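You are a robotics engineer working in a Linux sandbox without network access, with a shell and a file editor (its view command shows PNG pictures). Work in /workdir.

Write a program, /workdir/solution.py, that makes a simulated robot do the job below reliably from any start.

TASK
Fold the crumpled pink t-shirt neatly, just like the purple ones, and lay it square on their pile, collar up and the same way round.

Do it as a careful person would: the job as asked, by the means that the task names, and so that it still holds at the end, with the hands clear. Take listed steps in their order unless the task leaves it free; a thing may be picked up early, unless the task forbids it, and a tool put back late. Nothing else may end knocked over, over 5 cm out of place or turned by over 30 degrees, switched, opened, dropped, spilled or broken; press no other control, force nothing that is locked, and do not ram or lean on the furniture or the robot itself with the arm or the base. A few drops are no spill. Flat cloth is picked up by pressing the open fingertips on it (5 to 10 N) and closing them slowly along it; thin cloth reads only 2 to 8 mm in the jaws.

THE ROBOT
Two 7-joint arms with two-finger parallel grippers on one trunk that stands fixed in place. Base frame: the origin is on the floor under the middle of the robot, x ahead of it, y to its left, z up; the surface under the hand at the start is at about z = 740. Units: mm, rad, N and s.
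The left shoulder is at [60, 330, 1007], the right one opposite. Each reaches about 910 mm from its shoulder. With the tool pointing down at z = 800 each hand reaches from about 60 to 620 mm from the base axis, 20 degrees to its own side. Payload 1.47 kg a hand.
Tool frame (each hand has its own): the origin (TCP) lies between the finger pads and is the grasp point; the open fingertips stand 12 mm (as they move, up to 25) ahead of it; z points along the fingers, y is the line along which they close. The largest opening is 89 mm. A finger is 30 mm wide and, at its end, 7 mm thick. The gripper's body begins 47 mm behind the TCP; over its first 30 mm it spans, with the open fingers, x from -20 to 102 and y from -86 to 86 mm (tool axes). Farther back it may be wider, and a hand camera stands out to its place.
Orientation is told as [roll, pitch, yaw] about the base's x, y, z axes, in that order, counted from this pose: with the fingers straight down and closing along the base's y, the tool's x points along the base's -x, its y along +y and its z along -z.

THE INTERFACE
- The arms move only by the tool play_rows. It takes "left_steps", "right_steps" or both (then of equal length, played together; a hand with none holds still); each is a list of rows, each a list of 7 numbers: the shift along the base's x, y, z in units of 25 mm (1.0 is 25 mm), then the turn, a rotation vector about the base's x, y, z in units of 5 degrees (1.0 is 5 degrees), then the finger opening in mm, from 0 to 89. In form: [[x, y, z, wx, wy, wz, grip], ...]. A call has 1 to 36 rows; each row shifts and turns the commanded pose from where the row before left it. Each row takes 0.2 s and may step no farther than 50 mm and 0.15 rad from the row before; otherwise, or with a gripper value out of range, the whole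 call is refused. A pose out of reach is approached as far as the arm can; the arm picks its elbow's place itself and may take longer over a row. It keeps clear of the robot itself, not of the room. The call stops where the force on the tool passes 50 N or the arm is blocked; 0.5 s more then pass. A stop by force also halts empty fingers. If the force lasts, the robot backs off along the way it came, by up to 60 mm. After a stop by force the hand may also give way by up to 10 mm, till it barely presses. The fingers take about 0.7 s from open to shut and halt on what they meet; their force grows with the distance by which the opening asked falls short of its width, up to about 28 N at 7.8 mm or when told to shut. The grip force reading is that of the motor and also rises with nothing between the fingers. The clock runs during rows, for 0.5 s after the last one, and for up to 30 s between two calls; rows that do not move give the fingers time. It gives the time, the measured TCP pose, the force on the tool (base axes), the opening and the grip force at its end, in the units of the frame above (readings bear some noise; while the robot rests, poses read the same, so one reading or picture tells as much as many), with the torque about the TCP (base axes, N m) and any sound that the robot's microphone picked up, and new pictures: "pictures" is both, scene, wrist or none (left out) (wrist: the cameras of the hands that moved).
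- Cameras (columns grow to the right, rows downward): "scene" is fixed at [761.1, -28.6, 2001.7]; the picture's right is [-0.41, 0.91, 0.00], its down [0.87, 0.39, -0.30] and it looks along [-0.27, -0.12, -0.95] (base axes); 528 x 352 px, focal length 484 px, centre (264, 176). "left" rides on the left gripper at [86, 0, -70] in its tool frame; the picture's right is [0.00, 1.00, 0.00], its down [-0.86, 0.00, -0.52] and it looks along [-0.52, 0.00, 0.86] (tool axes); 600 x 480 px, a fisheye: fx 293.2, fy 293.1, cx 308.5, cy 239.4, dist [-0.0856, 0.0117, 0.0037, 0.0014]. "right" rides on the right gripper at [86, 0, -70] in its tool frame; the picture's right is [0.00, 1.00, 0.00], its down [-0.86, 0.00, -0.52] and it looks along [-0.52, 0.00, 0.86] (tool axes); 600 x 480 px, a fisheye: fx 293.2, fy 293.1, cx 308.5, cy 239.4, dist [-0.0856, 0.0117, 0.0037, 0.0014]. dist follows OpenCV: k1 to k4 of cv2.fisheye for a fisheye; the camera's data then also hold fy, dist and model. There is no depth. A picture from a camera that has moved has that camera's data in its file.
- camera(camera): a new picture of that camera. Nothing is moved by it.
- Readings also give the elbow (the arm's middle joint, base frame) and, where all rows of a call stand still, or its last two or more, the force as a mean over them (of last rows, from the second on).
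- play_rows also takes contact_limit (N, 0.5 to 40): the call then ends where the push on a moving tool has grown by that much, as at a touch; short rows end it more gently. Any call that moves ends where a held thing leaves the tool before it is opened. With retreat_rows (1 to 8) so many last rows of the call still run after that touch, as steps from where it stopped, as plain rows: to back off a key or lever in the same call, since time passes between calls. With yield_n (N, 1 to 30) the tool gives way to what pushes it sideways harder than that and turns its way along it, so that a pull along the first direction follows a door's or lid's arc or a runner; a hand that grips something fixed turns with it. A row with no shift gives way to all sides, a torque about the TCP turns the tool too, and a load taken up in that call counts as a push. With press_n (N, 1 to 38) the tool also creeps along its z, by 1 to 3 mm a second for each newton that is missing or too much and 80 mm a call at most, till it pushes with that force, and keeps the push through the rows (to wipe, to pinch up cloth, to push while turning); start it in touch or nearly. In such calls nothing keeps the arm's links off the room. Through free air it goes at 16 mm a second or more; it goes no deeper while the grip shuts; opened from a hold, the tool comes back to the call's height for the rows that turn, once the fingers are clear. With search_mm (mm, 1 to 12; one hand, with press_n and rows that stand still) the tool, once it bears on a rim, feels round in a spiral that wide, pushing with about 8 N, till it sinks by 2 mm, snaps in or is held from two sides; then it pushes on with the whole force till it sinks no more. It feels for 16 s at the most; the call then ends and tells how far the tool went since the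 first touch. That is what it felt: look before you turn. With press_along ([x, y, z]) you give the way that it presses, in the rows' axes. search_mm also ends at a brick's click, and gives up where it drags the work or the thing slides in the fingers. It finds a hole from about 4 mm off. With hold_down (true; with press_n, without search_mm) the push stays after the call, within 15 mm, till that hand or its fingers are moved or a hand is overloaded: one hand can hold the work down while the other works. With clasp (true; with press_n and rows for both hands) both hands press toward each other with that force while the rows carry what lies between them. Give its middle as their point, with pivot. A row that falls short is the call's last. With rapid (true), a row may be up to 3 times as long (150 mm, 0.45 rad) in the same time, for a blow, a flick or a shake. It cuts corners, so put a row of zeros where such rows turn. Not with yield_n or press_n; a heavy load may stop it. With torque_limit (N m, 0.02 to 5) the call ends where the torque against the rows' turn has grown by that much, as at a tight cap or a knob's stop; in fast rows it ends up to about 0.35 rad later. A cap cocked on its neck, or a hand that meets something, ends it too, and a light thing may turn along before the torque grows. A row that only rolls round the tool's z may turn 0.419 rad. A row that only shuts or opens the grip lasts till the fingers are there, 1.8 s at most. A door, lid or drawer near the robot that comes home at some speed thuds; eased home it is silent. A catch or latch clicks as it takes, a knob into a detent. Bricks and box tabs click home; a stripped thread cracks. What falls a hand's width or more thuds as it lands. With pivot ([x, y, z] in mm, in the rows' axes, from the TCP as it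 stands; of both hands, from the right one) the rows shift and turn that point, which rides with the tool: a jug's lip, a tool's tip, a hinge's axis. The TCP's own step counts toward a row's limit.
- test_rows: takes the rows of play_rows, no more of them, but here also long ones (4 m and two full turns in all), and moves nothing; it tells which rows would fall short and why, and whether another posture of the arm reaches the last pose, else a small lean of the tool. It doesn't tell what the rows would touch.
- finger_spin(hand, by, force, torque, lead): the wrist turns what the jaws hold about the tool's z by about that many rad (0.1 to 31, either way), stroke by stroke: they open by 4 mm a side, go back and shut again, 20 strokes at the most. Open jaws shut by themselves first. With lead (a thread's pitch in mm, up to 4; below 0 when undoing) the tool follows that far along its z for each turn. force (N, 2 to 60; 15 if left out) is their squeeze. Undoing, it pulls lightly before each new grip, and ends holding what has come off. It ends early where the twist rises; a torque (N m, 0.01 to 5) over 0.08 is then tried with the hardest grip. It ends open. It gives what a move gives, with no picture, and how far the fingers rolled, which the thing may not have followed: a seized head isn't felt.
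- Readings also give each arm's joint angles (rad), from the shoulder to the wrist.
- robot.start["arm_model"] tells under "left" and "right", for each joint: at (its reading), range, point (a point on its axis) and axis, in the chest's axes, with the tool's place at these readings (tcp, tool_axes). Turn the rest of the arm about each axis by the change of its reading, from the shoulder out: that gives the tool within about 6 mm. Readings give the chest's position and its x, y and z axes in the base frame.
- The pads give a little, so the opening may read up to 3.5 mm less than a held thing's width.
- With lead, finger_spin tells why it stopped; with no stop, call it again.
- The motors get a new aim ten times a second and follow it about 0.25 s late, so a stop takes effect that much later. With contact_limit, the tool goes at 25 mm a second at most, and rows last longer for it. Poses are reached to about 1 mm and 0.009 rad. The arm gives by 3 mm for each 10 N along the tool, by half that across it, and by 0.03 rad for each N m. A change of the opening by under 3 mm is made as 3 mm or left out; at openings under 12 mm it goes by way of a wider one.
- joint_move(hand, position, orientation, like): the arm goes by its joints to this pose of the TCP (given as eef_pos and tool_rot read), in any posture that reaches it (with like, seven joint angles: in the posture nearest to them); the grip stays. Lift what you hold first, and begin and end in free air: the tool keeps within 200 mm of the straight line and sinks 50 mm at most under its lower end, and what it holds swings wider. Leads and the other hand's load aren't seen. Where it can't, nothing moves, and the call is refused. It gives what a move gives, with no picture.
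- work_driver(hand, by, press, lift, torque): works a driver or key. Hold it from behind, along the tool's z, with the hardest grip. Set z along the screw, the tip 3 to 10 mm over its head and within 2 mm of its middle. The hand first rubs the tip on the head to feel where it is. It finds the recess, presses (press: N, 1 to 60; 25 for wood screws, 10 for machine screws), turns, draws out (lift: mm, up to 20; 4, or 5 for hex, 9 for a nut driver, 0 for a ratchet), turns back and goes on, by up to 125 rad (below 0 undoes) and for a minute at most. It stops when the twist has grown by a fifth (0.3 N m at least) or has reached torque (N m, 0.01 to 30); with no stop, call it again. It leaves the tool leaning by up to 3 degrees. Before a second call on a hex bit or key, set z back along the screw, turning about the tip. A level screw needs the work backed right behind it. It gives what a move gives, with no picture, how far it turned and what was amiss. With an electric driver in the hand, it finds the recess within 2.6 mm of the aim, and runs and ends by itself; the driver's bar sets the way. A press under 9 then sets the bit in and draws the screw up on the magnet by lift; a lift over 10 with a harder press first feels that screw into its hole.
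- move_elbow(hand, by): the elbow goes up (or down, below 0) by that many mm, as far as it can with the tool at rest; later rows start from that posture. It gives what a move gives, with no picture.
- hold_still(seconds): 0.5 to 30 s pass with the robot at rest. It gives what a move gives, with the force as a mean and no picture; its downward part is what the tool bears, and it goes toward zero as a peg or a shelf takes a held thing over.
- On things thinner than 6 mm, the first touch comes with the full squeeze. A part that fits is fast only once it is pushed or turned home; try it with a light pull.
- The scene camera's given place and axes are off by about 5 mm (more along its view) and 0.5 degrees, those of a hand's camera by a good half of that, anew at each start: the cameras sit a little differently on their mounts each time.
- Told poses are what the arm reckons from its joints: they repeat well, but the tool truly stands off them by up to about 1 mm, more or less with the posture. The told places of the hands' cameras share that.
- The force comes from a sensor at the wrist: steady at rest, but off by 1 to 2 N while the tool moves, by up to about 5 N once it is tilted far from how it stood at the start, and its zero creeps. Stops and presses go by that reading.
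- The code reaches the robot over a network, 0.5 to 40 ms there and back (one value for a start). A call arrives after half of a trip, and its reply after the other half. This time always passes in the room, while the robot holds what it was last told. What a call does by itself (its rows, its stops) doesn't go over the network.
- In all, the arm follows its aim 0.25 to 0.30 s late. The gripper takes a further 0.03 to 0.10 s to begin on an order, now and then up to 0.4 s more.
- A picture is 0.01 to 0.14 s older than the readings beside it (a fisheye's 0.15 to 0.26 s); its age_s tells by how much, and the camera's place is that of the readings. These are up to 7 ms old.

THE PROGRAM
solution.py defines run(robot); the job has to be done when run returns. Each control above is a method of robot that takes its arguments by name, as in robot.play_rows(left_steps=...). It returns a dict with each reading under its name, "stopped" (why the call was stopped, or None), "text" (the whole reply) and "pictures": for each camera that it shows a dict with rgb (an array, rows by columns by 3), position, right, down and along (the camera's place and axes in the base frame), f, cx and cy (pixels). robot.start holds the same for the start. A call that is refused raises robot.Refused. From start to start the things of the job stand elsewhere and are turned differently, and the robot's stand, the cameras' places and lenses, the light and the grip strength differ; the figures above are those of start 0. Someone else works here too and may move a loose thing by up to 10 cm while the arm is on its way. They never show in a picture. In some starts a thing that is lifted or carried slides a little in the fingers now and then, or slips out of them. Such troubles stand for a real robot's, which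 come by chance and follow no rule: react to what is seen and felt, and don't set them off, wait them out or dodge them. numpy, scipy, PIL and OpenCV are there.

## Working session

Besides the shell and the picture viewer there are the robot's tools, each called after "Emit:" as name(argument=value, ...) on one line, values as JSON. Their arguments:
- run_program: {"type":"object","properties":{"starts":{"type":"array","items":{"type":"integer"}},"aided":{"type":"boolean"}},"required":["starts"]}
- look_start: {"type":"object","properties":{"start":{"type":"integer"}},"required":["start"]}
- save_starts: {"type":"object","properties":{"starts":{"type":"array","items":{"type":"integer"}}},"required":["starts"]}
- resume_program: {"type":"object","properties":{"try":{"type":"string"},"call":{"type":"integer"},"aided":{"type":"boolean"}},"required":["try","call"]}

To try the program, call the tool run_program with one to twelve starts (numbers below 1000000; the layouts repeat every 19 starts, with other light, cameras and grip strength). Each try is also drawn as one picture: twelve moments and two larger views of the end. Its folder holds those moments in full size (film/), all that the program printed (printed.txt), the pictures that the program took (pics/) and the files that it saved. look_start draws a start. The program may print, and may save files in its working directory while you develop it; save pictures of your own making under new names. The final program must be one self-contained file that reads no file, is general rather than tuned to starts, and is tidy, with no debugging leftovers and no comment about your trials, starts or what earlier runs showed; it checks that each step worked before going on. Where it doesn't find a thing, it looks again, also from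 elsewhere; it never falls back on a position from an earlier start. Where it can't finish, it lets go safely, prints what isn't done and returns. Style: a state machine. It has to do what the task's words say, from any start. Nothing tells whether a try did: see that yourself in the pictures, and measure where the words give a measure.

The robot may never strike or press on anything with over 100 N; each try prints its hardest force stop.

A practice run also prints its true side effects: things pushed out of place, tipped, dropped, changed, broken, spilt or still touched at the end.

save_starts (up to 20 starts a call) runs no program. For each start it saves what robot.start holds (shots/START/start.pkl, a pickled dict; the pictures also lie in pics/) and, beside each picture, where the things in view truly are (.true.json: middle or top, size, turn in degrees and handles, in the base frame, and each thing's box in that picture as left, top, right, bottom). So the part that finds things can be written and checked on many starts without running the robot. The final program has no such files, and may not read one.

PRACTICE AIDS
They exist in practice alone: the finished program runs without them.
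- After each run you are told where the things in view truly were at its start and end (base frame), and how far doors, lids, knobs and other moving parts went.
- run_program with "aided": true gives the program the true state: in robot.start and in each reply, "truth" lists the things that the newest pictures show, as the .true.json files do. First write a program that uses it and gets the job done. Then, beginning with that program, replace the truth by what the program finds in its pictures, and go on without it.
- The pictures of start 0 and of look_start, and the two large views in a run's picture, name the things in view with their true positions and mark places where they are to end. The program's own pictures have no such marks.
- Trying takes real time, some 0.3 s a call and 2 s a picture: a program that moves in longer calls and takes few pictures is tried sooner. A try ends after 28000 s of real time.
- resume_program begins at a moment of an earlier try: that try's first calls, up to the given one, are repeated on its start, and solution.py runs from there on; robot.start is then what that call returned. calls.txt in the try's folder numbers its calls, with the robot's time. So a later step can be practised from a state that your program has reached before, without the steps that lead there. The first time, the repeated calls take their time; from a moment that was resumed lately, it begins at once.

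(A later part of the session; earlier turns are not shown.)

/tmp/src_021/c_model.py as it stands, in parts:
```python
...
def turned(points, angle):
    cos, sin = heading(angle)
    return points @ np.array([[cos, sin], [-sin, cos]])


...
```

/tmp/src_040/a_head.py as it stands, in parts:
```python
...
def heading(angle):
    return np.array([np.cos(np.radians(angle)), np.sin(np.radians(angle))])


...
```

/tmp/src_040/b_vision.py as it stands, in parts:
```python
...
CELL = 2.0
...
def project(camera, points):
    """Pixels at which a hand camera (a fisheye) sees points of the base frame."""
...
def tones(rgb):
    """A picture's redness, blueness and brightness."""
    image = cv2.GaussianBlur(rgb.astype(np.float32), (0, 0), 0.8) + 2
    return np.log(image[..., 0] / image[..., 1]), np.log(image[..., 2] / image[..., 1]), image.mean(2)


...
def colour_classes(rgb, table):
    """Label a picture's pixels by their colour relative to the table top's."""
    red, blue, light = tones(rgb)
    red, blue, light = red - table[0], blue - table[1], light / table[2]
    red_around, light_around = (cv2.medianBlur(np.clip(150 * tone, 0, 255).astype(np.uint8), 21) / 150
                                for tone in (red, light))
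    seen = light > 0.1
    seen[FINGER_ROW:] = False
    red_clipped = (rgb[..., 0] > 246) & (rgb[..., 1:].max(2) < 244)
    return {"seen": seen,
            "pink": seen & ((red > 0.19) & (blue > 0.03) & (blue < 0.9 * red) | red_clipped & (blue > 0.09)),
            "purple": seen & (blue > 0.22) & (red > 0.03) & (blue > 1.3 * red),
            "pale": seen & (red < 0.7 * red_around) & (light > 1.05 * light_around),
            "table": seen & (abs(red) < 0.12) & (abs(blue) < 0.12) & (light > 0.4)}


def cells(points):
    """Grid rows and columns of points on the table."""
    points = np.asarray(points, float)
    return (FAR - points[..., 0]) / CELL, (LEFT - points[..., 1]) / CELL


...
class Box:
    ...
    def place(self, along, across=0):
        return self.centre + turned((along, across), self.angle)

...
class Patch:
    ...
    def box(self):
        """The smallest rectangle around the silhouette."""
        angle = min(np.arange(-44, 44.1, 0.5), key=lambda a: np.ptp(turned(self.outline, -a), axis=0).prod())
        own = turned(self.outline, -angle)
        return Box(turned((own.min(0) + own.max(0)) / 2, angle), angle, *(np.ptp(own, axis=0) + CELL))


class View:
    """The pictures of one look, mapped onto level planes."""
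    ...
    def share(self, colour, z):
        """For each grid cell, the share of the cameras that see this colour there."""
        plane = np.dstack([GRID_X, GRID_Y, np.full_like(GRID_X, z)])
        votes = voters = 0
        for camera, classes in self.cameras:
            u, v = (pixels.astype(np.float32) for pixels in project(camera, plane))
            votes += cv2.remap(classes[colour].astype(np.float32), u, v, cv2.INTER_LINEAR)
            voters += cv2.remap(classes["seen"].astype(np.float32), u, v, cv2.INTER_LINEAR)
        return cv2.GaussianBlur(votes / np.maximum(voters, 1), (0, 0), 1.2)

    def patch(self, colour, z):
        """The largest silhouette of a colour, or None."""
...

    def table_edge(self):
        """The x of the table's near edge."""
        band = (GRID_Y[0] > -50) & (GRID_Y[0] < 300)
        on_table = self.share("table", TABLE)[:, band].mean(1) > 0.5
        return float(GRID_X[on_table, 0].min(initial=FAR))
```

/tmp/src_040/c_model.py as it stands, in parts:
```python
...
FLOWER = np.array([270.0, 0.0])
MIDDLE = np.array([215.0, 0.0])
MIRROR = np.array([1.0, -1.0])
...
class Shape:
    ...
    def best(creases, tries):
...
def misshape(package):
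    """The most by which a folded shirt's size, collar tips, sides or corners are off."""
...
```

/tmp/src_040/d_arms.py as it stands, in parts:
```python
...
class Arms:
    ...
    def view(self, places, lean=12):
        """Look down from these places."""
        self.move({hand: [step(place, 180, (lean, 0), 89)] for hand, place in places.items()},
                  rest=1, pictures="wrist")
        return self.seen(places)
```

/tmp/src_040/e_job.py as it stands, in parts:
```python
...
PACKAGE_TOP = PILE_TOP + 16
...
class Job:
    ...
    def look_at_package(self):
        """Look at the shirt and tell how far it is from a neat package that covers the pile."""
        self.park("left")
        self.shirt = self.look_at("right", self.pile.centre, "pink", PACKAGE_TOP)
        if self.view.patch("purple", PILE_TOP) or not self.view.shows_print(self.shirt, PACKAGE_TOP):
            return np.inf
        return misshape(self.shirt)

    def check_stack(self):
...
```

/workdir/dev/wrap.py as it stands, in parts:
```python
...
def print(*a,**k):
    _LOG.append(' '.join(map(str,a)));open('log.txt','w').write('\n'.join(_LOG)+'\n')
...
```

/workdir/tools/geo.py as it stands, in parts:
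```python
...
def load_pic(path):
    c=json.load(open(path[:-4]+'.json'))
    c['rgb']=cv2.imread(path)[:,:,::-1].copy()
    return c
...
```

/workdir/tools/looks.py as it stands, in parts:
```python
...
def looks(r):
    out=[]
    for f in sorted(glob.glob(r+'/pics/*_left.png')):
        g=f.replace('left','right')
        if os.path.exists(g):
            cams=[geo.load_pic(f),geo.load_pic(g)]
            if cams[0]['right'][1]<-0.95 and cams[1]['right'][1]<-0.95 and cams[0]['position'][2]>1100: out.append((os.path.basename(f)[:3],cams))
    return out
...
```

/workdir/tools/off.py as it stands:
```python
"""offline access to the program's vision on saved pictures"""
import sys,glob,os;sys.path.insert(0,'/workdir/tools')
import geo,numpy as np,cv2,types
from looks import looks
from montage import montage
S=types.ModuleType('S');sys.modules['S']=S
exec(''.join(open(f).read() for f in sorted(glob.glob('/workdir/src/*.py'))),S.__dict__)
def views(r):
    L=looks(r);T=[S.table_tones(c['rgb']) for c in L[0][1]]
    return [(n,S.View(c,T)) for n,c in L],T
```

View /workdir/view/m.png

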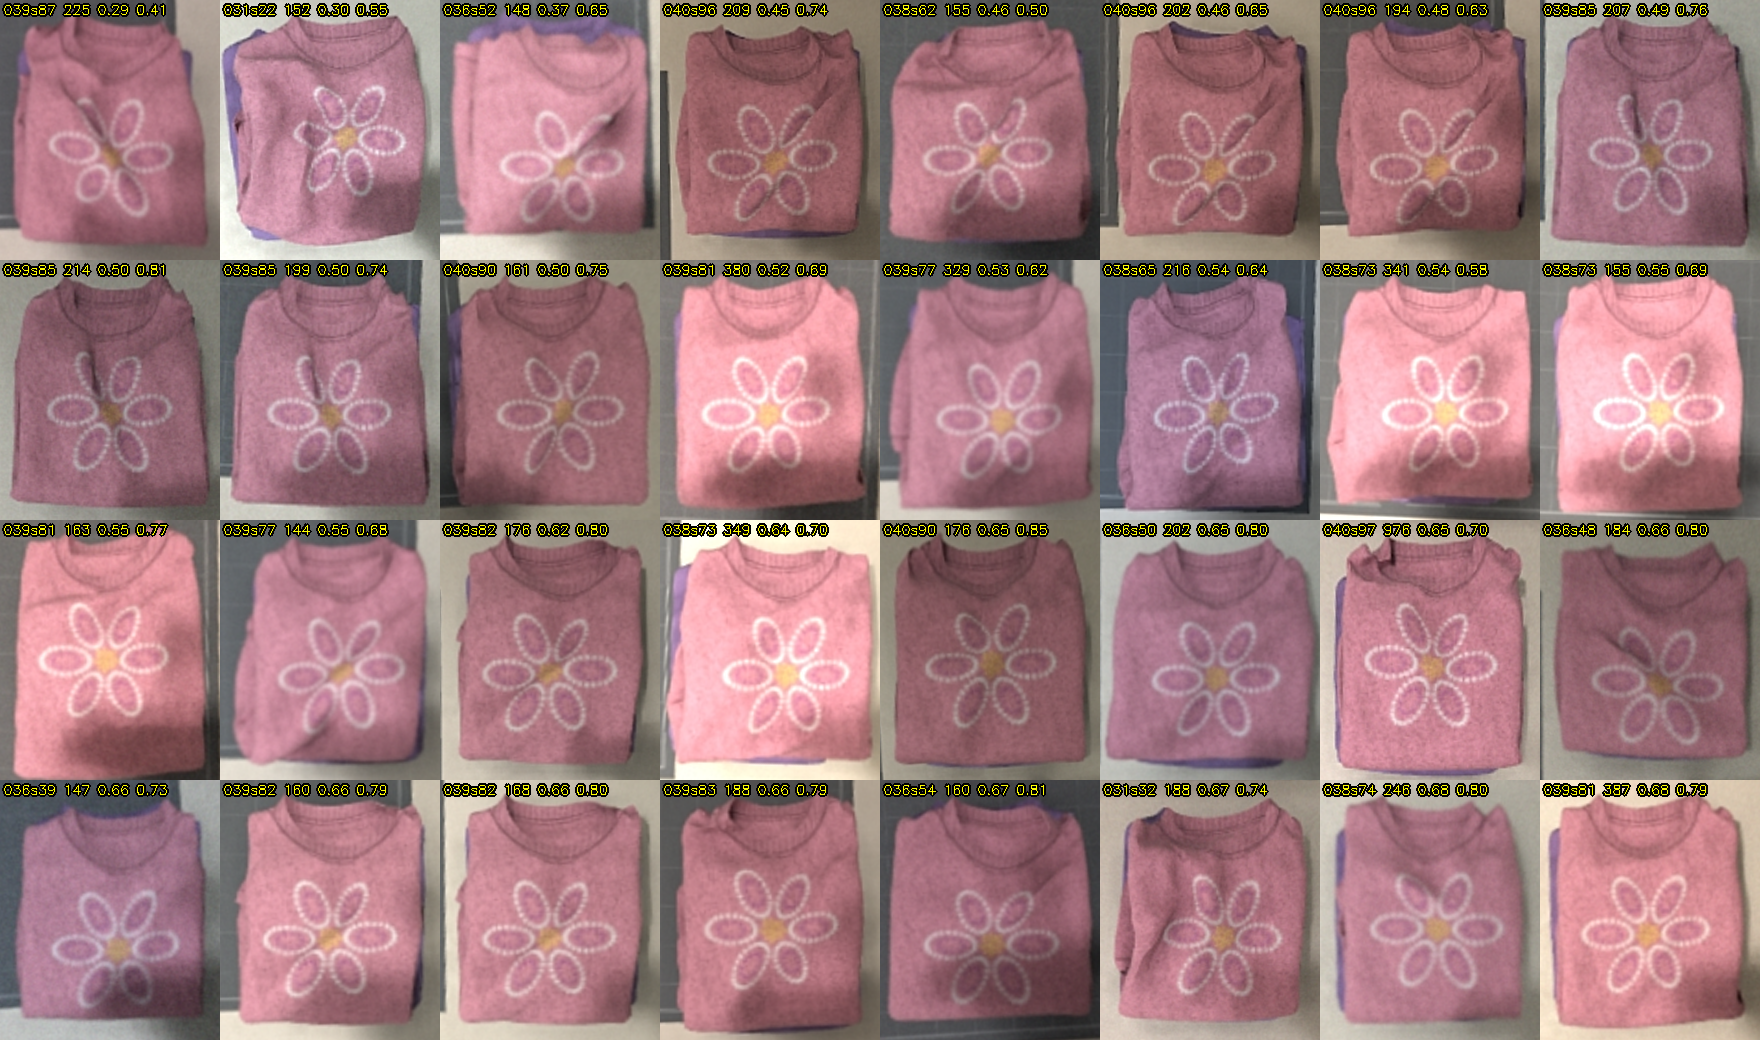

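```bash
cd /workdir; cat > /tmp/pet3.py <<'E'
import sys;sys.path.insert(0,'/tmp')
from pet import *
BAD=('039s87 225','031s22 152','036s52 148','040s96','038s62 155','039s85','039s77 144')
def sc(im,sizes,mix,hp):
    red,blue,light=S.tones(im)
    f=(np.log(im[...,1]+2.)*mix-red*(1-mix)).astype(np.float32)
    f=cv2.GaussianBlur(f,(0,0),1)-(cv2.GaussianBlur(f,(0,0),hp) if hp else 0)
    bl=gaussian_filter(blue,4);bl[:100]=9;bl[200:]=9;bl[:,:70]=9;bl[:,150:]=9
    c=np.array(np.unravel_index(np.argmin(bl),bl.shape))[::-1]+40
    f=cv2.copyMakeBorder(f,40,40,40,40,cv2.BORDER_REPLICATE)
    out=[]
    for k in range(6):
        x,y=np.round(c+41*S.heading(60*k)).astype(int);win=f[y-40:y+41,x-40:x+41]
        out.append(max(cv2.matchTemplate(win,t,cv2.TM_CCOEFF_NORMED,mask=m).max() for t,m in (RING(60*k+d,a,b,2.5) for d in (-12,-6,0,6,12) for a,b in sizes)))
    return np.array(out)
import functools
RING=functools.lru_cache(None)(ring)
for name,sizes,mix,hp in (('green',[(24,13)],1,0),('green hp',[(24,13)],1,6),('mix hp',[(24,13)],0.5,6),('green hp sizes',[(22,13),(24,13),(26,13)],1,6),('mix hp sizes',[(22,13),(24,13),(26,13)],0.5,6),('mix sizes',[(22,13),(24,13),(26,13)],0.3,0)):
    out=sorted((sc(im,sizes,mix,hp).min(),n) for n,m,b,im in Fl)
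    print(name,' '.join(f"{'*' if n.startswith(BAD) else ''}{n[3:]}:{s:.2f}" for s,n in out[:24]),'| median',round(float(out[len(out)//2][0]),2));print()
E
time python /tmp/pet3.py
```

```text
green s81 380:0.22 s77 329:0.25 *s52 148:0.27 s73 155:0.28 s74 252:0.30 s74 246:0.31 s73 341:0.31 *s77 144:0.31 *s62 155:0.31 *s22 152:0.32 s74 238:0.32 *s87 225:0.35 s32 188:0.35 *s96 194:0.36 s39 147:0.38 s84 169:0.38 s21 166:0.39 s81 394:0.42 s65 373:0.44 s94 168:0.44 s62 310:0.45 s82 160:0.45 *s85 214:0.46 s79 385:0.47 | median 0.59

green hp *s22 152:0.28 *s87 225:0.36 *s52 148:0.37 *s85 214:0.47 *s62 155:0.48 *s85 207:0.48 *s96 202:0.48 *s96 194:0.49 *s85 199:0.50 *s96 209:0.50 s65 216:0.51 s77 329:0.53 s32 188:0.56 s74 252:0.57 s81 163:0.57 s74 246:0.58 s74 238:0.58 s97 976:0.59 *s77 144:0.59 s81 380:0.60 s90 176:0.60 s90 161:0.60 s82 176:0.62 s83 188:0.62 | median 0.73

mix hp *s22 152:0.30 *s87 225:0.36 *s52 148:0.42 *s96 202:0.48 *s62 155:0.49 *s96 194:0.49 *s96 209:0.50 *s85 207:0.50 *s85 214:0.50 *s85 199:0.52 s65 216:0.52 s77 329:0.56 s81 163:0.58 s90 161:0.59 *s77 144:0.59 s97 976:0.61 s32 188:0.61 s90 176:0.62 s82 176:0.63 s81 380:0.63 s83 188:0.63 s82 168:0.64 s82 160:0.65 s48 184:0.65 | median 0.76

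green hp sizes *s22 152:0.36 *s87 225:0.38 *s52 148:0.39 *s85 214:0.47 *s85 207:0.48 *s62 155:0.49 *s85 199:0.50 *s96 209:0.50 *s96 202:0.51 *s96 194:0.52 s74 252:0.57 s65 216:0.58 *s77 144:0.59 s74 246:0.59 s90 161:0.60 s32 188:0.60 s74 238:0.60 s77 329:0.61 s48 184:0.63 s82 176:0.63 s79 385:0.68 s86 170:0.68 s82 168:0.69 s82 160:0.69 | median 0.81

mix hp sizes *s22 152:0.36 *s87 225:0.38 *s52 148:0.42 *s62 155:0.50 *s96 209:0.50 *s85 207:0.50 *s85 214:0.50 *s96 202:0.51 *s96 194:0.52 *s85 199:0.52 s90 161:0.59 s65 216:0.61 *s77 144:0.65 s82 176:0.65 s77 329:0.65 s48 184:0.65 s32 188:0.67 s74 252:0.68 s74 246:0.68 s74 238:0.70 s82 160:0.70 s82 168:0.71 s50 202:0.71 s97 976:0.72 | median 0.83

mix sizes *s52 148:0.30 *s87 225:0.37 *s22 152:0.38 *s62 155:0.41 s73 341:0.45 s77 329:0.46 *s96 209:0.49 s81 380:0.49 *s77 144:0.50 *s85 214:0.50 s74 252:0.51 s74 246:0.51 *s96 194:0.51 *s85 199:0.51 *s85 207:0.51 *s96 202:0.53 s73 155:0.53 s74 238:0.54 s90 161:0.55 s39 147:0.61 s65 216:0.61 s86 170:0.63 s79 385:0.64 s84 169:0.65 | median 0.75

real	1m35.758s
user	1m35.283s
sys	0m0.076s
```

```bash
cd /workdir; diff -r src /tmp/src_040 && echo backup-ok
python - <<'E'
import re
p='src/b_vision.py';s=open(p).read()
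s=s.replace('''    """Label a picture's pixels by their colour relative to the table top's."""''','''    """Label a picture's pixels by their colour relative to the table top's; two tones come along."""''')
s=s.replace('''            "table": seen & (abs(red) < 0.12) & (abs(blue) < 0.12) & (light > 0.4)}''','''            "table": seen & (abs(red) < 0.12) & (abs(blue) < 0.12) & (light > 0.4),
            "paleness": np.log(rgb[..., 1] + 2.0) - red, "blueness": blue}''')
s=s.replace('''        """For each grid cell, the share of the cameras that see this colour there."""''','''        """For each grid cell, the share of the cameras that see this colour there, or a tone's mean."""''')
open(p,'w').write(s)
p='src/c_model.py';s=open(p).read()
s=s.rstrip('\n')+'''


def petal(angle, half_length):
    """The pale rim of one of the flower's petals on the grid, and the cells that show it."""
    own = turned(CELL * np.dstack(np.mgrid[-15:16, -15:16]), -angle)
    off_rim = 16 * (np.linalg.norm(own / (half_length, PETAL_HALF_WIDTH), axis=2) - 1)
    return np.exp(-(off_rim / 4.5) ** 2).astype(np.float32), (off_rim < 6).astype(np.float32)


def wrinkling(view, package, z):
    """How badly a folded shirt is wrinkled, on the scale of `misshape`.

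    A wrinkle shows by squeezing the flower's petals that it crosses.
    """
    paleness = view.share("paleness", z).astype(np.float32)
    paleness -= cv2.GaussianBlur(paleness, (0, 0), 3)
    heart = package.points[np.argmin((view.share("blueness", z) + (package.field > -30))[package.mask])]
    likeness = []
    for angle in package.box().angle + np.arange(30, 360, 60):
        row, column = np.round(cells(heart + PETAL_OFFSET * heading(angle))).astype(int)
        around = cv2.getRectSubPix(paleness, (41, 41), (int(column), int(row)))
        petals = (petal(angle + turn, half_length) for turn in range(-12, 13, 6) for half_length in (22, 24, 26))
        likeness.append(max(cv2.matchTemplate(around, rim, cv2.TM_CCOEFF_NORMED, mask=mask).max()
                            for rim, mask in petals))
    return 62 * (0.9 - min(likeness))


'''
s=s.replace("MIDDLE = np.array([215.0, 0.0])","PETAL_OFFSET, PETAL_HALF_WIDTH = 41.0, 13.0\nMIDDLE = np.array([215.0, 0.0])")
open(p,'w').write(s)
E
cat > /tmp/wr.py <<'E'
import sys;sys.path.insert(0,'/workdir/tools')
from off import *
import pickle
from multiprocessing import Pool
R=pickle.load(open('/tmp/looks.pkl','rb'))
BAD=('039s87 225','031s22 152','036s52 148','040s96','038s62 155','039s85','039s77 144')
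def one(r):
    n,f,T,m=r
    v=S.View([geo.load_pic(f)],[T]);p=v.patch('pink',S.PACKAGE_TOP)
    return S.wrinkling(v,p,S.PACKAGE_TOP),n
with Pool(2) as P: out=sorted(P.map(one,R),reverse=True)
print(' '.join(f"{'*' if n.startswith(BAD) else ''}{n[3:]}:{s:.1f}" for s,n in out[:34]),'| median',round(float(out[len(out)//2][0]),2))
E
time python /tmp/wr.py; tail -c 200 /tmp/src_040/c_model.py | cat -A | tail -4; head -3 src/d_arms.py
```

```text
backup-ok
*s52 148:33.0 *s87 225:30.4 *s22 152:25.0 *s85 214:23.9 *s85 207:22.7 *s85 199:22.0 *s96 209:20.7 *s62 155:18.8 s74 252:18.5 *s96 202:17.9 s74 246:17.2 *s96 194:17.1 s65 216:16.4 s90 161:16.4 s32 188:16.3 *s77 144:15.0 s74 238:14.9 s48 184:13.5 s82 176:13.1 s49 362:12.2 s77 329:12.1 s86 170:11.9 s79 385:11.4 s93 170:10.6 s82 160:10.2 s48 177:10.0 s82 168:9.9 s48 169:9.7 s22 145:9.6 s73 341:9.2 s90 169:9.2 s45 153:9.0 s79 379:9.0 s45 162:8.9 | median 6.41
    gaps = 0.9 - package.area / (box.length * box.width)$
    return max(*abs(FOLDED - (box.length, box.width)), *np.abs(tips), 1.4 * crooked, 300 * gaps)$
$
$
# ---------------------------------------------------------------- moving

# A hand's pose is its place, its yaw about the vertical (the fingers close along yaw + 90,
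real	0m16.111s
user	0m27.086s
sys	0m3.451s
```

```bash
cd /workdir; cp /tmp/src_040/*.py src/
python - <<'E'
p='src/b_vision.py';s=open(p).read()
s=s.replace('''    def table_edge(self):''','''    def close_up(self, centre, angle, reach, z):
        """The colours around a point, one to the mm, and their places; rows follow one another along `angle`."""
        camera = self.cameras[-1][0]
        points = centre + turned(np.dstack(np.mgrid[-reach:reach + 1, -reach:reach + 1]), angle)
        u, v = project(camera, np.dstack([points, np.full(points.shape[:2], z)]))
        return cv2.remap(camera["rgb"], u.astype(np.float32), v.astype(np.float32), cv2.INTER_CUBIC), points

    def table_edge(self):''')
open(p,'w').write(s)
p='src/c_model.py';s=open(p).read()
s=s.rstrip('\n')+'''


def petal_likeness(rgb):
    """How well the pale rim of a petal shows in a close-up that runs along it; 1 is best."""
    paleness = cv2.GaussianBlur(np.log(rgb[..., 1] + np.float32(2)) - tones(rgb)[0], (0, 0), 1)
    paleness -= cv2.GaussianBlur(paleness, (0, 0), 6)
    along, across = np.mgrid[-32:33, -20:21].astype(np.float32)
    off_rims = (16 * (np.hypot(along / (PETAL[0] + more), across / PETAL[1]) - 1) for more in (-2, 0, 2))
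    return max(cv2.matchTemplate(paleness, np.exp(-(off_rim / 3.5) ** 2), cv2.TM_CCOEFF_NORMED,
                                 mask=np.uint8(off_rim < 6)).max() for off_rim in off_rims)


def wrinkling(view, package, z):
    """How badly a folded shirt is wrinkled, on the scale of `misshape`.

    A wrinkle shows by squeezing those of the flower's petals that it crosses.
    """
    box = package.box()
    rgb, points = view.close_up(box.place(-30), box.angle, 45, z)
    heart = points.reshape(-1, 2)[np.argmin(cv2.GaussianBlur(tones(rgb)[1], (0, 0), 4))]
    worst = min(max(petal_likeness(view.close_up(heart + PETAL_OFFSET * heading(angle), angle + turn, 42, z)[0])
                    for turn in range(-12, 13, 6)) for angle in box.angle + np.arange(30, 360, 60))
    return 62 * (0.9 - worst)


'''
s=s.replace("MIDDLE = np.array([215.0, 0.0])","PETAL, PETAL_OFFSET = (24, 13), 41  # its half axes, and how far its middle lies from the flower's\nMIDDLE = np.array([215.0, 0.0])")
open(p,'w').write(s)
E
time python /tmp/wr.py
```

```text
*s22 152:32.3 *s87 225:31.7 *s52 148:29.7 *s85 207:25.9 *s96 209:25.8 *s96 202:25.5 *s62 155:25.4 *s85 214:24.9 *s96 194:24.9 *s85 199:24.1 s65 216:19.6 s90 161:18.3 s82 176:17.3 *s77 144:16.7 s77 329:16.2 s48 184:15.5 s74 252:13.7 s32 188:13.3 s82 160:13.3 s82 168:12.7 s74 246:12.6 s97 976:12.5 s50 202:12.2 s49 362:11.8 s84 169:11.7 s73 341:11.3 s93 170:11.0 s84 177:10.9 s90 169:10.8 s81 163:10.8 s74 238:10.7 s73 349:10.7 s45 153:10.7 s50 194:10.4 | median 5.68
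real	0m20.759s
user	0m37.930s
sys	0m1.538s
```

```bash
cd /workdir
python - <<'E'
p='src/e_job.py';s=open(p).read()
s=s.replace("        return misshape(self.shirt)\n","        return max(misshape(self.shirt), wrinkling(self.view, self.shirt, PACKAGE_TOP))\n")
open(p,'w').write(s)
p='src/b_vision.py';s=open(p).read()
s=s.replace('''"""The colours around a point, one to the mm, and their places; rows follow one another along `angle`."""''','''"""The colours around a point, one to the mm, and their places; the columns run along `angle`."""''')
open(p,'w').write(s)
p='src/c_model.py';s=open(p).read()
old=s[s.index("    worst = min(max(petal_likeness("):s.index("    return 62 * (0.9 - worst)")]
s=s.replace(old,'''    likeness = []
    for angle in box.angle + np.arange(30, 360, 60):
        middle = heart + PETAL_OFFSET * heading(angle)
        likeness.append(max(petal_likeness(view.close_up(middle, angle + turn, 42, z)[0])
                            for turn in range(-12, 13, 6)))
''').replace("    return 62 * (0.9 - worst)","    return 62 * (0.9 - min(likeness))")
open(p,'w').write(s)
E
./build.sh; diff solution.py runs/040_start88/solution.py; awk '{ if (length($0)>m) m=length($0) } END {print m}' solution.py runs/040_start88/solution.py; python /tmp/wr.py | cut -c1-260; python -m pyflakes solution.py 2>&1 | head; sed -n 1,200p tools/mock.py | head -30
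```

```text
215,221d214
<     def close_up(self, centre, angle, reach, z):
<         """The colours around a point, one to the mm, and their places; the columns run along `angle`."""
<         camera = self.cameras[-1][0]
<         points = centre + turned(np.dstack(np.mgrid[-reach:reach + 1, -reach:reach + 1]), angle)
<         u, v = project(camera, np.dstack([points, np.full(points.shape[:2], z)]))
<         return cv2.remap(camera["rgb"], u.astype(np.float32), v.astype(np.float32), cv2.INTER_CUBIC), points
< 
238d230
< PETAL, PETAL_OFFSET = (24, 13), 41  # its half axes, and how far its middle lies from the flower's
367,392d358
< def petal_likeness(rgb):
<     """How well the pale rim of a petal shows in a close-up that runs along it; 1 is best."""
<     paleness = cv2.GaussianBlur(np.log(rgb[..., 1] + np.float32(2)) - tones(rgb)[0], (0, 0), 1)
<     paleness -= cv2.GaussianBlur(paleness, (0, 0), 6)
<     along, across = np.mgrid[-32:33, -20:21].astype(np.float32)
<     off_rims = (16 * (np.hypot(along / (PETAL[0] + more), across / PETAL[1]) - 1) for more in (-2, 0, 2))
<     return max(cv2.matchTemplate(paleness, np.exp(-(off_rim / 3.5) ** 2), cv2.TM_CCOEFF_NORMED,
<                                  mask=np.uint8(off_rim < 6)).max() for off_rim in off_rims)
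< 
< 
< def wrinkling(view, package, z):
<     """How badly a folded shirt is wrinkled, on the scale of `misshape`.
< 
<     A wrinkle shows by squeezing those of the flower's petals that it crosses.
<     """
<     box = package.box()
<     rgb, points = view.close_up(box.place(-30), box.angle, 45, z)
<     heart = points.reshape(-1, 2)[np.argmin(cv2.GaussianBlur(tones(rgb)[1], (0, 0), 4))]
<     likeness = []
<     for angle in box.angle + np.arange(30, 360, 60):
<         middle = heart + PETAL_OFFSET * heading(angle)
<         likeness.append(max(petal_likeness(view.close_up(middle, angle + turn, 42, z)[0])
<                             for turn in range(-12, 13, 6)))
<     return 62 * (0.9 - min(likeness))
< 
< 
1124c1090
<         return max(misshape(self.shirt), wrinkling(self.view, self.shirt, PACKAGE_TOP))
---
>         return misshape(self.shirt)
110
*s22 152:32.3 *s87 225:31.7 *s52 148:29.7 *s85 207:25.9 *s96 209:25.8 *s96 202:25.5 *s62 155:25.4 *s85 214:24.9 *s96 194:24.9 *s85 199:24.1 s65 216:19.6 s90 161:18.3 s82 176:17.3 *s77 144:16.7 s77 329:16.2 s48 184:15.5 s74 252:13.7 s32 188:13.3 s82 160:13.3 s8
python3.13: No module named pyflakes
"""Kinematics-free mock with a drawn shirt: catches plain errors only."""
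import sys,os,pickle,copy; sys.path.insert(0,'/workdir/tools')
import numpy as np, geo, cv2
from scipy.spatial.transform import Rotation as Rot
class Refused(Exception): pass
CAM=geo.load_pic('/workdir/runs/012_start2/pics/069_left.png')
UV=np.dstack(np.meshgrid(np.arange(600),np.arange(480)))
RAYS=geo.ray({**CAM,'right':[1,0,0],'down':[0,1,0],'along':[0,0,1]},UV)
class Mock:
    Refused=Refused
    def __init__(s,scenes):
        s.start=pickle.load(open('/workdir/shots/2/start.pkl','rb'));s.r={k:v for k,v in s.start.items() if k not in('pictures','truth')};s.scenes=list(scenes);s.r['text']='';s.r['stopped']=None
    def pic(s,h):
        R=Rot.from_euler('xyz',s.r[h+'_tool_rot']).as_matrix()@np.diag([-1.,1,-1]);c=dict(CAM)
        A=np.array([[0,1,0],[-0.857,0,-0.515],[-0.515,0,0.857]])@R.T;c['right'],c['down'],c['along']=A;c['position']=np.array(s.r[h+'_eef_pos'])+R@[86,0,-70]
        d=RAYS@A;im=np.zeros((480,600,3),np.uint8)
        def plane(z): return (c['position']+d*((z-c['position'][2])/np.minimum(d[...,2],-1e-3))[...,None])[...,:2]
        P=plane(742);im[:]=(150,150,150);im[P[...,0]<315]=(150,90,40)
        for poly,z,col in s.scenes[0]:
            M=np.zeros((1400,1400),np.uint8)
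            for q in poly: cv2.fillPoly(M,[np.round(np.array(q)[:,::-1]+(700,0)).astype(np.int32)],1)
            P=plane(z).astype(np.float32);im[cv2.remap(M,P[...,1]+700,P[...,0],0)>0]=col
        c['rgb']=im;return c
    def out(s,pic):
        r=copy.deepcopy(s.r);r['pictures']={h:s.pic(h) for h in('left','right')} if pic!='none' else {}
        return r
    def play_rows(s,pictures='none',**kw):
        n=None;opened=False
        for h in('left','right'):
            rows=kw.get(h+'_steps')
```

```bash
cd /workdir; grep -n -i "camera\|picture" runs/040_start96/calls.txt | head -5; sed -n '185,200p' runs/040_start96/calls.txt | cut -c1-160; ls runs/040_start96/pics | grep -E '^(18|19|20)[0-9]_' | head -20
```

```text
184_left.json
184_left.png
184_right.json
184_right.png
187_left.json
187_left.png
187_right.json
187_right.png
194_right.json
194_right.png
202_right.json
202_right.png
209_right.json
209_right.png
```

```bash
cd /workdir; cp -r src /tmp/src_041; cp runs/040_start88/solution.py /tmp/solution_040.py
```

```text
(no output)
```

Emit:
run_program(starts=[100,101,102,103,104,105,106,107,108,109,110,111])

```text
start 100: the program ran to its end; ended at 885 s after 363 calls; force stops 1, the hardest at 50 N; side effects: none; picture: runs/041_start100/film.png
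truly, at the start (base frame, mm): pink t-shirt middle [601.0, -268.0, 772.0], its own corners (two of the hem, then the upper outer ends) [[591.0, -317.0, 741.0], [585.0, -252.0, 741.0], [573.0, -186.0, 741.0], [648.0, -327.0, 741.0]], the middle of its top edge [592.0, -226.0, 779.0], 19% lying open
truly, at the end (base frame, mm): pink t-shirt middle [820.0, -198.0, 820.0], its own corners (two of the hem, then the upper outer ends) [[874.0, -183.0, 826.0], [887.0, -202.0, 820.0], [843.0, -160.0, 838.0], [762.0, -162.0, 826.0]], the middle of its top edge [930.0, -208.0, 804.0], 25% lying open
Trouble: stopped in row 4 (left hand): the force on the tool passed its limit at 50 N (the readings are from after the stop); the commanded pose is now the measured one

start 101: the program ran to its end; ended at 347 s after 133 calls; force stops 0; side effects: none; picture: runs/041_start101/film.png
truly, at the start (base frame, mm): pink t-shirt middle [611.0, -100.0, 772.0], its own corners (two of the hem, then the upper outer ends) [[588.0, -144.0, 741.0], [600.0, -80.0, 741.0], [606.0, -13.0, 741.0], [639.0, -169.0, 741.0]], the middle of its top edge [614.0, -56.0, 779.0], 18% lying open
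truly, at the end (base frame, mm): pink t-shirt middle [866.0, -139.0, 817.0], its own corners (two of the hem, then the upper outer ends) [[919.0, -145.0, 809.0], [918.0, -162.0, 808.0], [890.0, -117.0, 822.0], [879.0, -153.0, 807.0]], the middle of its top edge [982.0, -143.0, 804.0], 27% lying open

start 102: the program ran to its end; ended at 332 s after 128 calls; force stops 0; side effects: none; picture: runs/041_start102/film.png
truly, at the start (base frame, mm): pink t-shirt middle [630.0, -103.0, 772.0], its own corners (two of the hem, then the upper outer ends) [[628.0, -153.0, 741.0], [612.0, -89.0, 741.0], [589.0, -26.0, 741.0], [685.0, -154.0, 741.0]], the middle of its top edge [615.0, -62.0, 779.0], 18% lying open
truly, at the end (base frame, mm): pink t-shirt middle [887.0, -131.0, 819.0], its own corners (two of the hem, then the upper outer ends) [[938.0, -126.0, 819.0], [936.0, -201.0, 815.0], [940.0, -85.0, 834.0], [862.0, -106.0, 819.0]], the middle of its top edge [1005.0, -130.0, 801.0], 25% lying open

start 103: the program ran to its end; ended at 376 s after 154 calls; force stops 0; side effects: none; picture: runs/041_start103/film.png
truly, at the start (base frame, mm): pink t-shirt middle [608.0, -111.0, 772.0], its own corners (two of the hem, then the upper outer ends) [[611.0, -161.0, 741.0], [589.0, -100.0, 741.0], [560.0, -39.0, 741.0], [668.0, -157.0, 741.0]], the middle of its top edge [589.0, -72.0, 779.0], 19% lying open
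truly, at the end (base frame, mm): pink t-shirt middle [876.0, -140.0, 819.0], its own corners (two of the hem, then the upper outer ends) [[929.0, -97.0, 815.0], [924.0, -145.0, 813.0], [925.0, -86.0, 829.0], [851.0, -108.0, 811.0]], the middle of its top edge [994.0, -137.0, 804.0], 25% lying open

start 104: the program ran to its end; ended at 326 s after 125 calls; force stops 0; side effects: none; picture: runs/041_start104/film.png
truly, at the start (base frame, mm): pink t-shirt middle [639.0, -161.0, 772.0], its own corners (two of the hem, then the upper outer ends) [[625.0, -209.0, 741.0], [625.0, -144.0, 741.0], [618.0, -77.0, 741.0], [681.0, -224.0, 741.0]], the middle of its top edge [634.0, -118.0, 779.0], 18% lying open
truly, at the end (base frame, mm): pink t-shirt middle [867.0, -192.0, 817.0], its own corners (two of the hem, then the upper outer ends) [[918.0, -180.0, 823.0], [928.0, -239.0, 810.0], [872.0, -184.0, 828.0], [876.0, -142.0, 811.0]], the middle of its top edge [990.0, -198.0, 804.0], 29% lying open

start 105: the program ran to its end; ended at 388 s after 153 calls; force stops 0; side effects: none; picture: runs/041_start105/film.png
truly, at the start (base frame, mm): pink t-shirt middle [646.0, -164.0, 772.0], its own corners (two of the hem, then the upper outer ends) [[630.0, -211.0, 741.0], [633.0, -146.0, 741.0], [630.0, -79.0, 741.0], [684.0, -229.0, 741.0]], the middle of its top edge [643.0, -121.0, 779.0], 18% lying open
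truly, at the end (base frame, mm): pink t-shirt middle [924.0, -198.0, 817.0], its own corners (two of the hem, then the upper outer ends) [[985.0, -159.0, 814.0], [979.0, -231.0, 815.0], [956.0, -154.0, 831.0], [893.0, -156.0, 821.0]], the middle of its top edge [1033.0, -197.0, 807.0], 27% lying open

start 106: the program ran to its end; ended at 2459 s after 982 calls; force stops 0; side effects: none; picture: runs/041_start106/film.png
truly, at the start (base frame, mm): pink t-shirt middle [618.0, -203.0, 772.0], its own corners (two of the hem, then the upper outer ends) [[587.0, -242.0, 741.0], [611.0, -182.0, 741.0], [629.0, -117.0, 741.0], [633.0, -277.0, 741.0]], the middle of its top edge [629.0, -161.0, 779.0], 19% lying open
truly, at the end (base frame, mm): pink t-shirt middle [919.0, -138.0, 818.0], its own corners (two of the hem, then the upper outer ends) [[961.0, -134.0, 817.0], [970.0, -167.0, 817.0], [972.0, -93.0, 830.0], [873.0, -114.0, 811.0]], the middle of its top edge [1032.0, -125.0, 804.0], 27% lying open
Trouble: stopped in row 18 (right hand): the arm was blocked (forearm on something outside); the commanded pose is now the measured one

start 107: the program ran to its end; ended at 328 s after 122 calls; force stops 0; side effects: none; picture: runs/041_start107/film.png
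truly, at the start (base frame, mm): pink t-shirt middle [649.0, -162.0, 772.0], its own corners (two of the hem, then the upper outer ends) [[634.0, -209.0, 741.0], [635.0, -144.0, 741.0], [630.0, -77.0, 741.0], [689.0, -225.0, 741.0]], the middle of its top edge [645.0, -118.0, 779.0], 18% lying open
truly, at the end (base frame, mm): pink t-shirt middle [914.0, -183.0, 819.0], its own corners (two of the hem, then the upper outer ends) [[987.0, -175.0, 811.0], [968.0, -232.0, 810.0], [947.0, -141.0, 832.0], [878.0, -185.0, 821.0]], the middle of its top edge [1029.0, -180.0, 804.0], 25% lying open

start 108: the program ran to its end; ended at 387 s after 152 calls; force stops 0; side effects: none; picture: runs/041_start108/film.png
truly, at the start (base frame, mm): pink t-shirt middle [593.0, -144.0, 772.0], its own corners (two of the hem, then the upper outer ends) [[570.0, -188.0, 741.0], [582.0, -124.0, 741.0], [589.0, -57.0, 741.0], [621.0, -213.0, 741.0]], the middle of its top edge [597.0, -100.0, 779.0], 18% lying open
truly, at the end (base frame, mm): pink t-shirt middle [815.0, -193.0, 817.0], its own corners (two of the hem, then the upper outer ends) [[871.0, -183.0, 824.0], [879.0, -216.0, 814.0], [826.0, -174.0, 822.0], [798.0, -107.0, 815.0]], the middle of its top edge [921.0, -185.0, 804.0], 26% lying open
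Trouble: stopped in row 4 (right hand): the force on the tool changed by as much as was asked; the commanded pose now lies on the row's line, as far along as the tool got

start 109: the program ran to its end; ended at 397 s after 151 calls; force stops 0; side effects: none; picture: runs/041_start109/film.png
truly, at the start (base frame, mm): pink t-shirt middle [671.0, -324.0, 772.0], its own corners (two of the hem, then the upper outer ends) [[665.0, -373.0, 741.0], [654.0, -309.0, 741.0], [638.0, -244.0, 741.0], [722.0, -380.0, 741.0]], the middle of its top edge [660.0, -282.0, 779.0], 18% lying open
truly, at the end (base frame, mm): pink t-shirt middle [916.0, -232.0, 816.0], its own corners (two of the hem, then the upper outer ends) [[979.0, -215.0, 811.0], [969.0, -278.0, 817.0], [929.0, -222.0, 827.0], [926.0, -249.0, 807.0]], the middle of its top edge [1036.0, -240.0, 804.0], 27% lying open

start 110: the program ran to its end; ended at 432 s after 166 calls; force stops 0; side effects: none; picture: runs/041_start110/film.png
truly, at the start (base frame, mm): pink t-shirt middle [568.0, -331.0, 772.0], its own corners (two of the hem, then the upper outer ends) [[570.0, -380.0, 741.0], [549.0, -319.0, 741.0], [521.0, -257.0, 741.0], [627.0, -377.0, 741.0]], the middle of its top edge [550.0, -291.0, 779.0], 19% lying open
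truly, at the end (base frame, mm): pink t-shirt middle [836.0, -234.0, 819.0], its own corners (two of the hem, then the upper outer ends) [[852.0, -253.0, 813.0], [875.0, -245.0, 814.0], [866.0, -205.0, 824.0], [825.0, -219.0, 812.0]], the middle of its top edge [948.0, -237.0, 804.0], 27% lying open

start 111: the program ran to its end; ended at 359 s after 140 calls; force stops 0; side effects: none; picture: runs/041_start111/film.png
truly, at the start (base frame, mm): pink t-shirt middle [574.0, -363.0, 772.0], its own corners (two of the hem, then the upper outer ends) [[552.0, -408.0, 741.0], [563.0, -343.0, 741.0], [568.0, -276.0, 741.0], [604.0, -432.0, 741.0]], the middle of its top edge [576.0, -319.0, 779.0], 19% lying open
truly, at the end (base frame, mm): pink t-shirt middle [826.0, -286.0, 815.0], its own corners (two of the hem, then the upper outer ends) [[882.0, -283.0, 814.0], [891.0, -313.0, 811.0], [867.0, -249.0, 832.0], [822.0, -185.0, 804.0]], the middle of its top edge [942.0, -286.0, 804.0], 28% lying open
```

```bash
cd /workdir; python tools/final.py 041 100,101,102,103,104,105,106,107,108,109,110,111; cp view/m.png view/f41.png
```

```text
100: 415_right.png size 216x186 turn 0.0 off home [-4. -3.] collar -5 sticks out 4 fill 0.87 purple 1060 mis 20 | printed: Trouble: stopped in row 4 (left hand): the force on the tool passed its limit at 50 N (the readings are from a
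101: 168_right.png size 220x182 turn -2.5 off home [-14.   1.] collar 2 sticks out 4 fill 0.91 purple 0 mis 12 | printed: 
102: 161_right.png size 216x178 turn 0.0 off home [ 8. 11.] collar 0 sticks out 4 fill 0.91 purple 1684 mis 17 | printed: 
103: 190_right.png size 226x170 turn 0.0 off home [-1. -1.] collar 9 sticks out 2 fill 0.92 purple 552 mis 18 | printed: 
104: 156_right.png size 234x192 turn 0.0 off home [-11.   0.] collar -4 sticks out 2 fill 0.91 purple 500 mis 11 | printed: 
105: 190_right.png size 222x192 turn 1.0 off home [-6. -5.] collar -3 sticks out 3 fill 0.89 purple 712 mis 14 | printed: 
106: 1055_right.png size 216x180 turn 0.0 off home [-14.  -2.] collar 13 sticks out 3 fill 0.90 purple 1044 mis 22 | printed: Trouble: stopped in row 18 (right hand): the arm was blocked (forearm on something outside); the commanded pos
107: 155_right.png size 230x174 turn 0.5 off home [-15.   9.] collar 8 sticks out 5 fill 0.88 purple 76 mis 14 | printed: 
108: 190_right.png size 208x184 turn 0.0 off home [-18.  -2.] collar 9 sticks out 2 fill 0.92 purple 0 mis 20 | printed: Trouble: stopped in row 4 (right hand): the force on the tool changed by as much as was asked; the commanded p
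109: 188_right.png size 227x184 turn -2.0 off home [-20.   9.] collar -4 sticks out 3 fill 0.92 purple 0 mis 9 | printed: 
110: 204_right.png size 213x200 turn 1.0 off home [13.  8.] collar -4 sticks out 3 fill 0.91 purple 1440 mis 15 | printed: 
111: 174_right.png size 228x195 turn -1.5 off home [-1.  6.] collar -0 sticks out 11 fill 0.88 purple 0 mis 18 | printed: 
```

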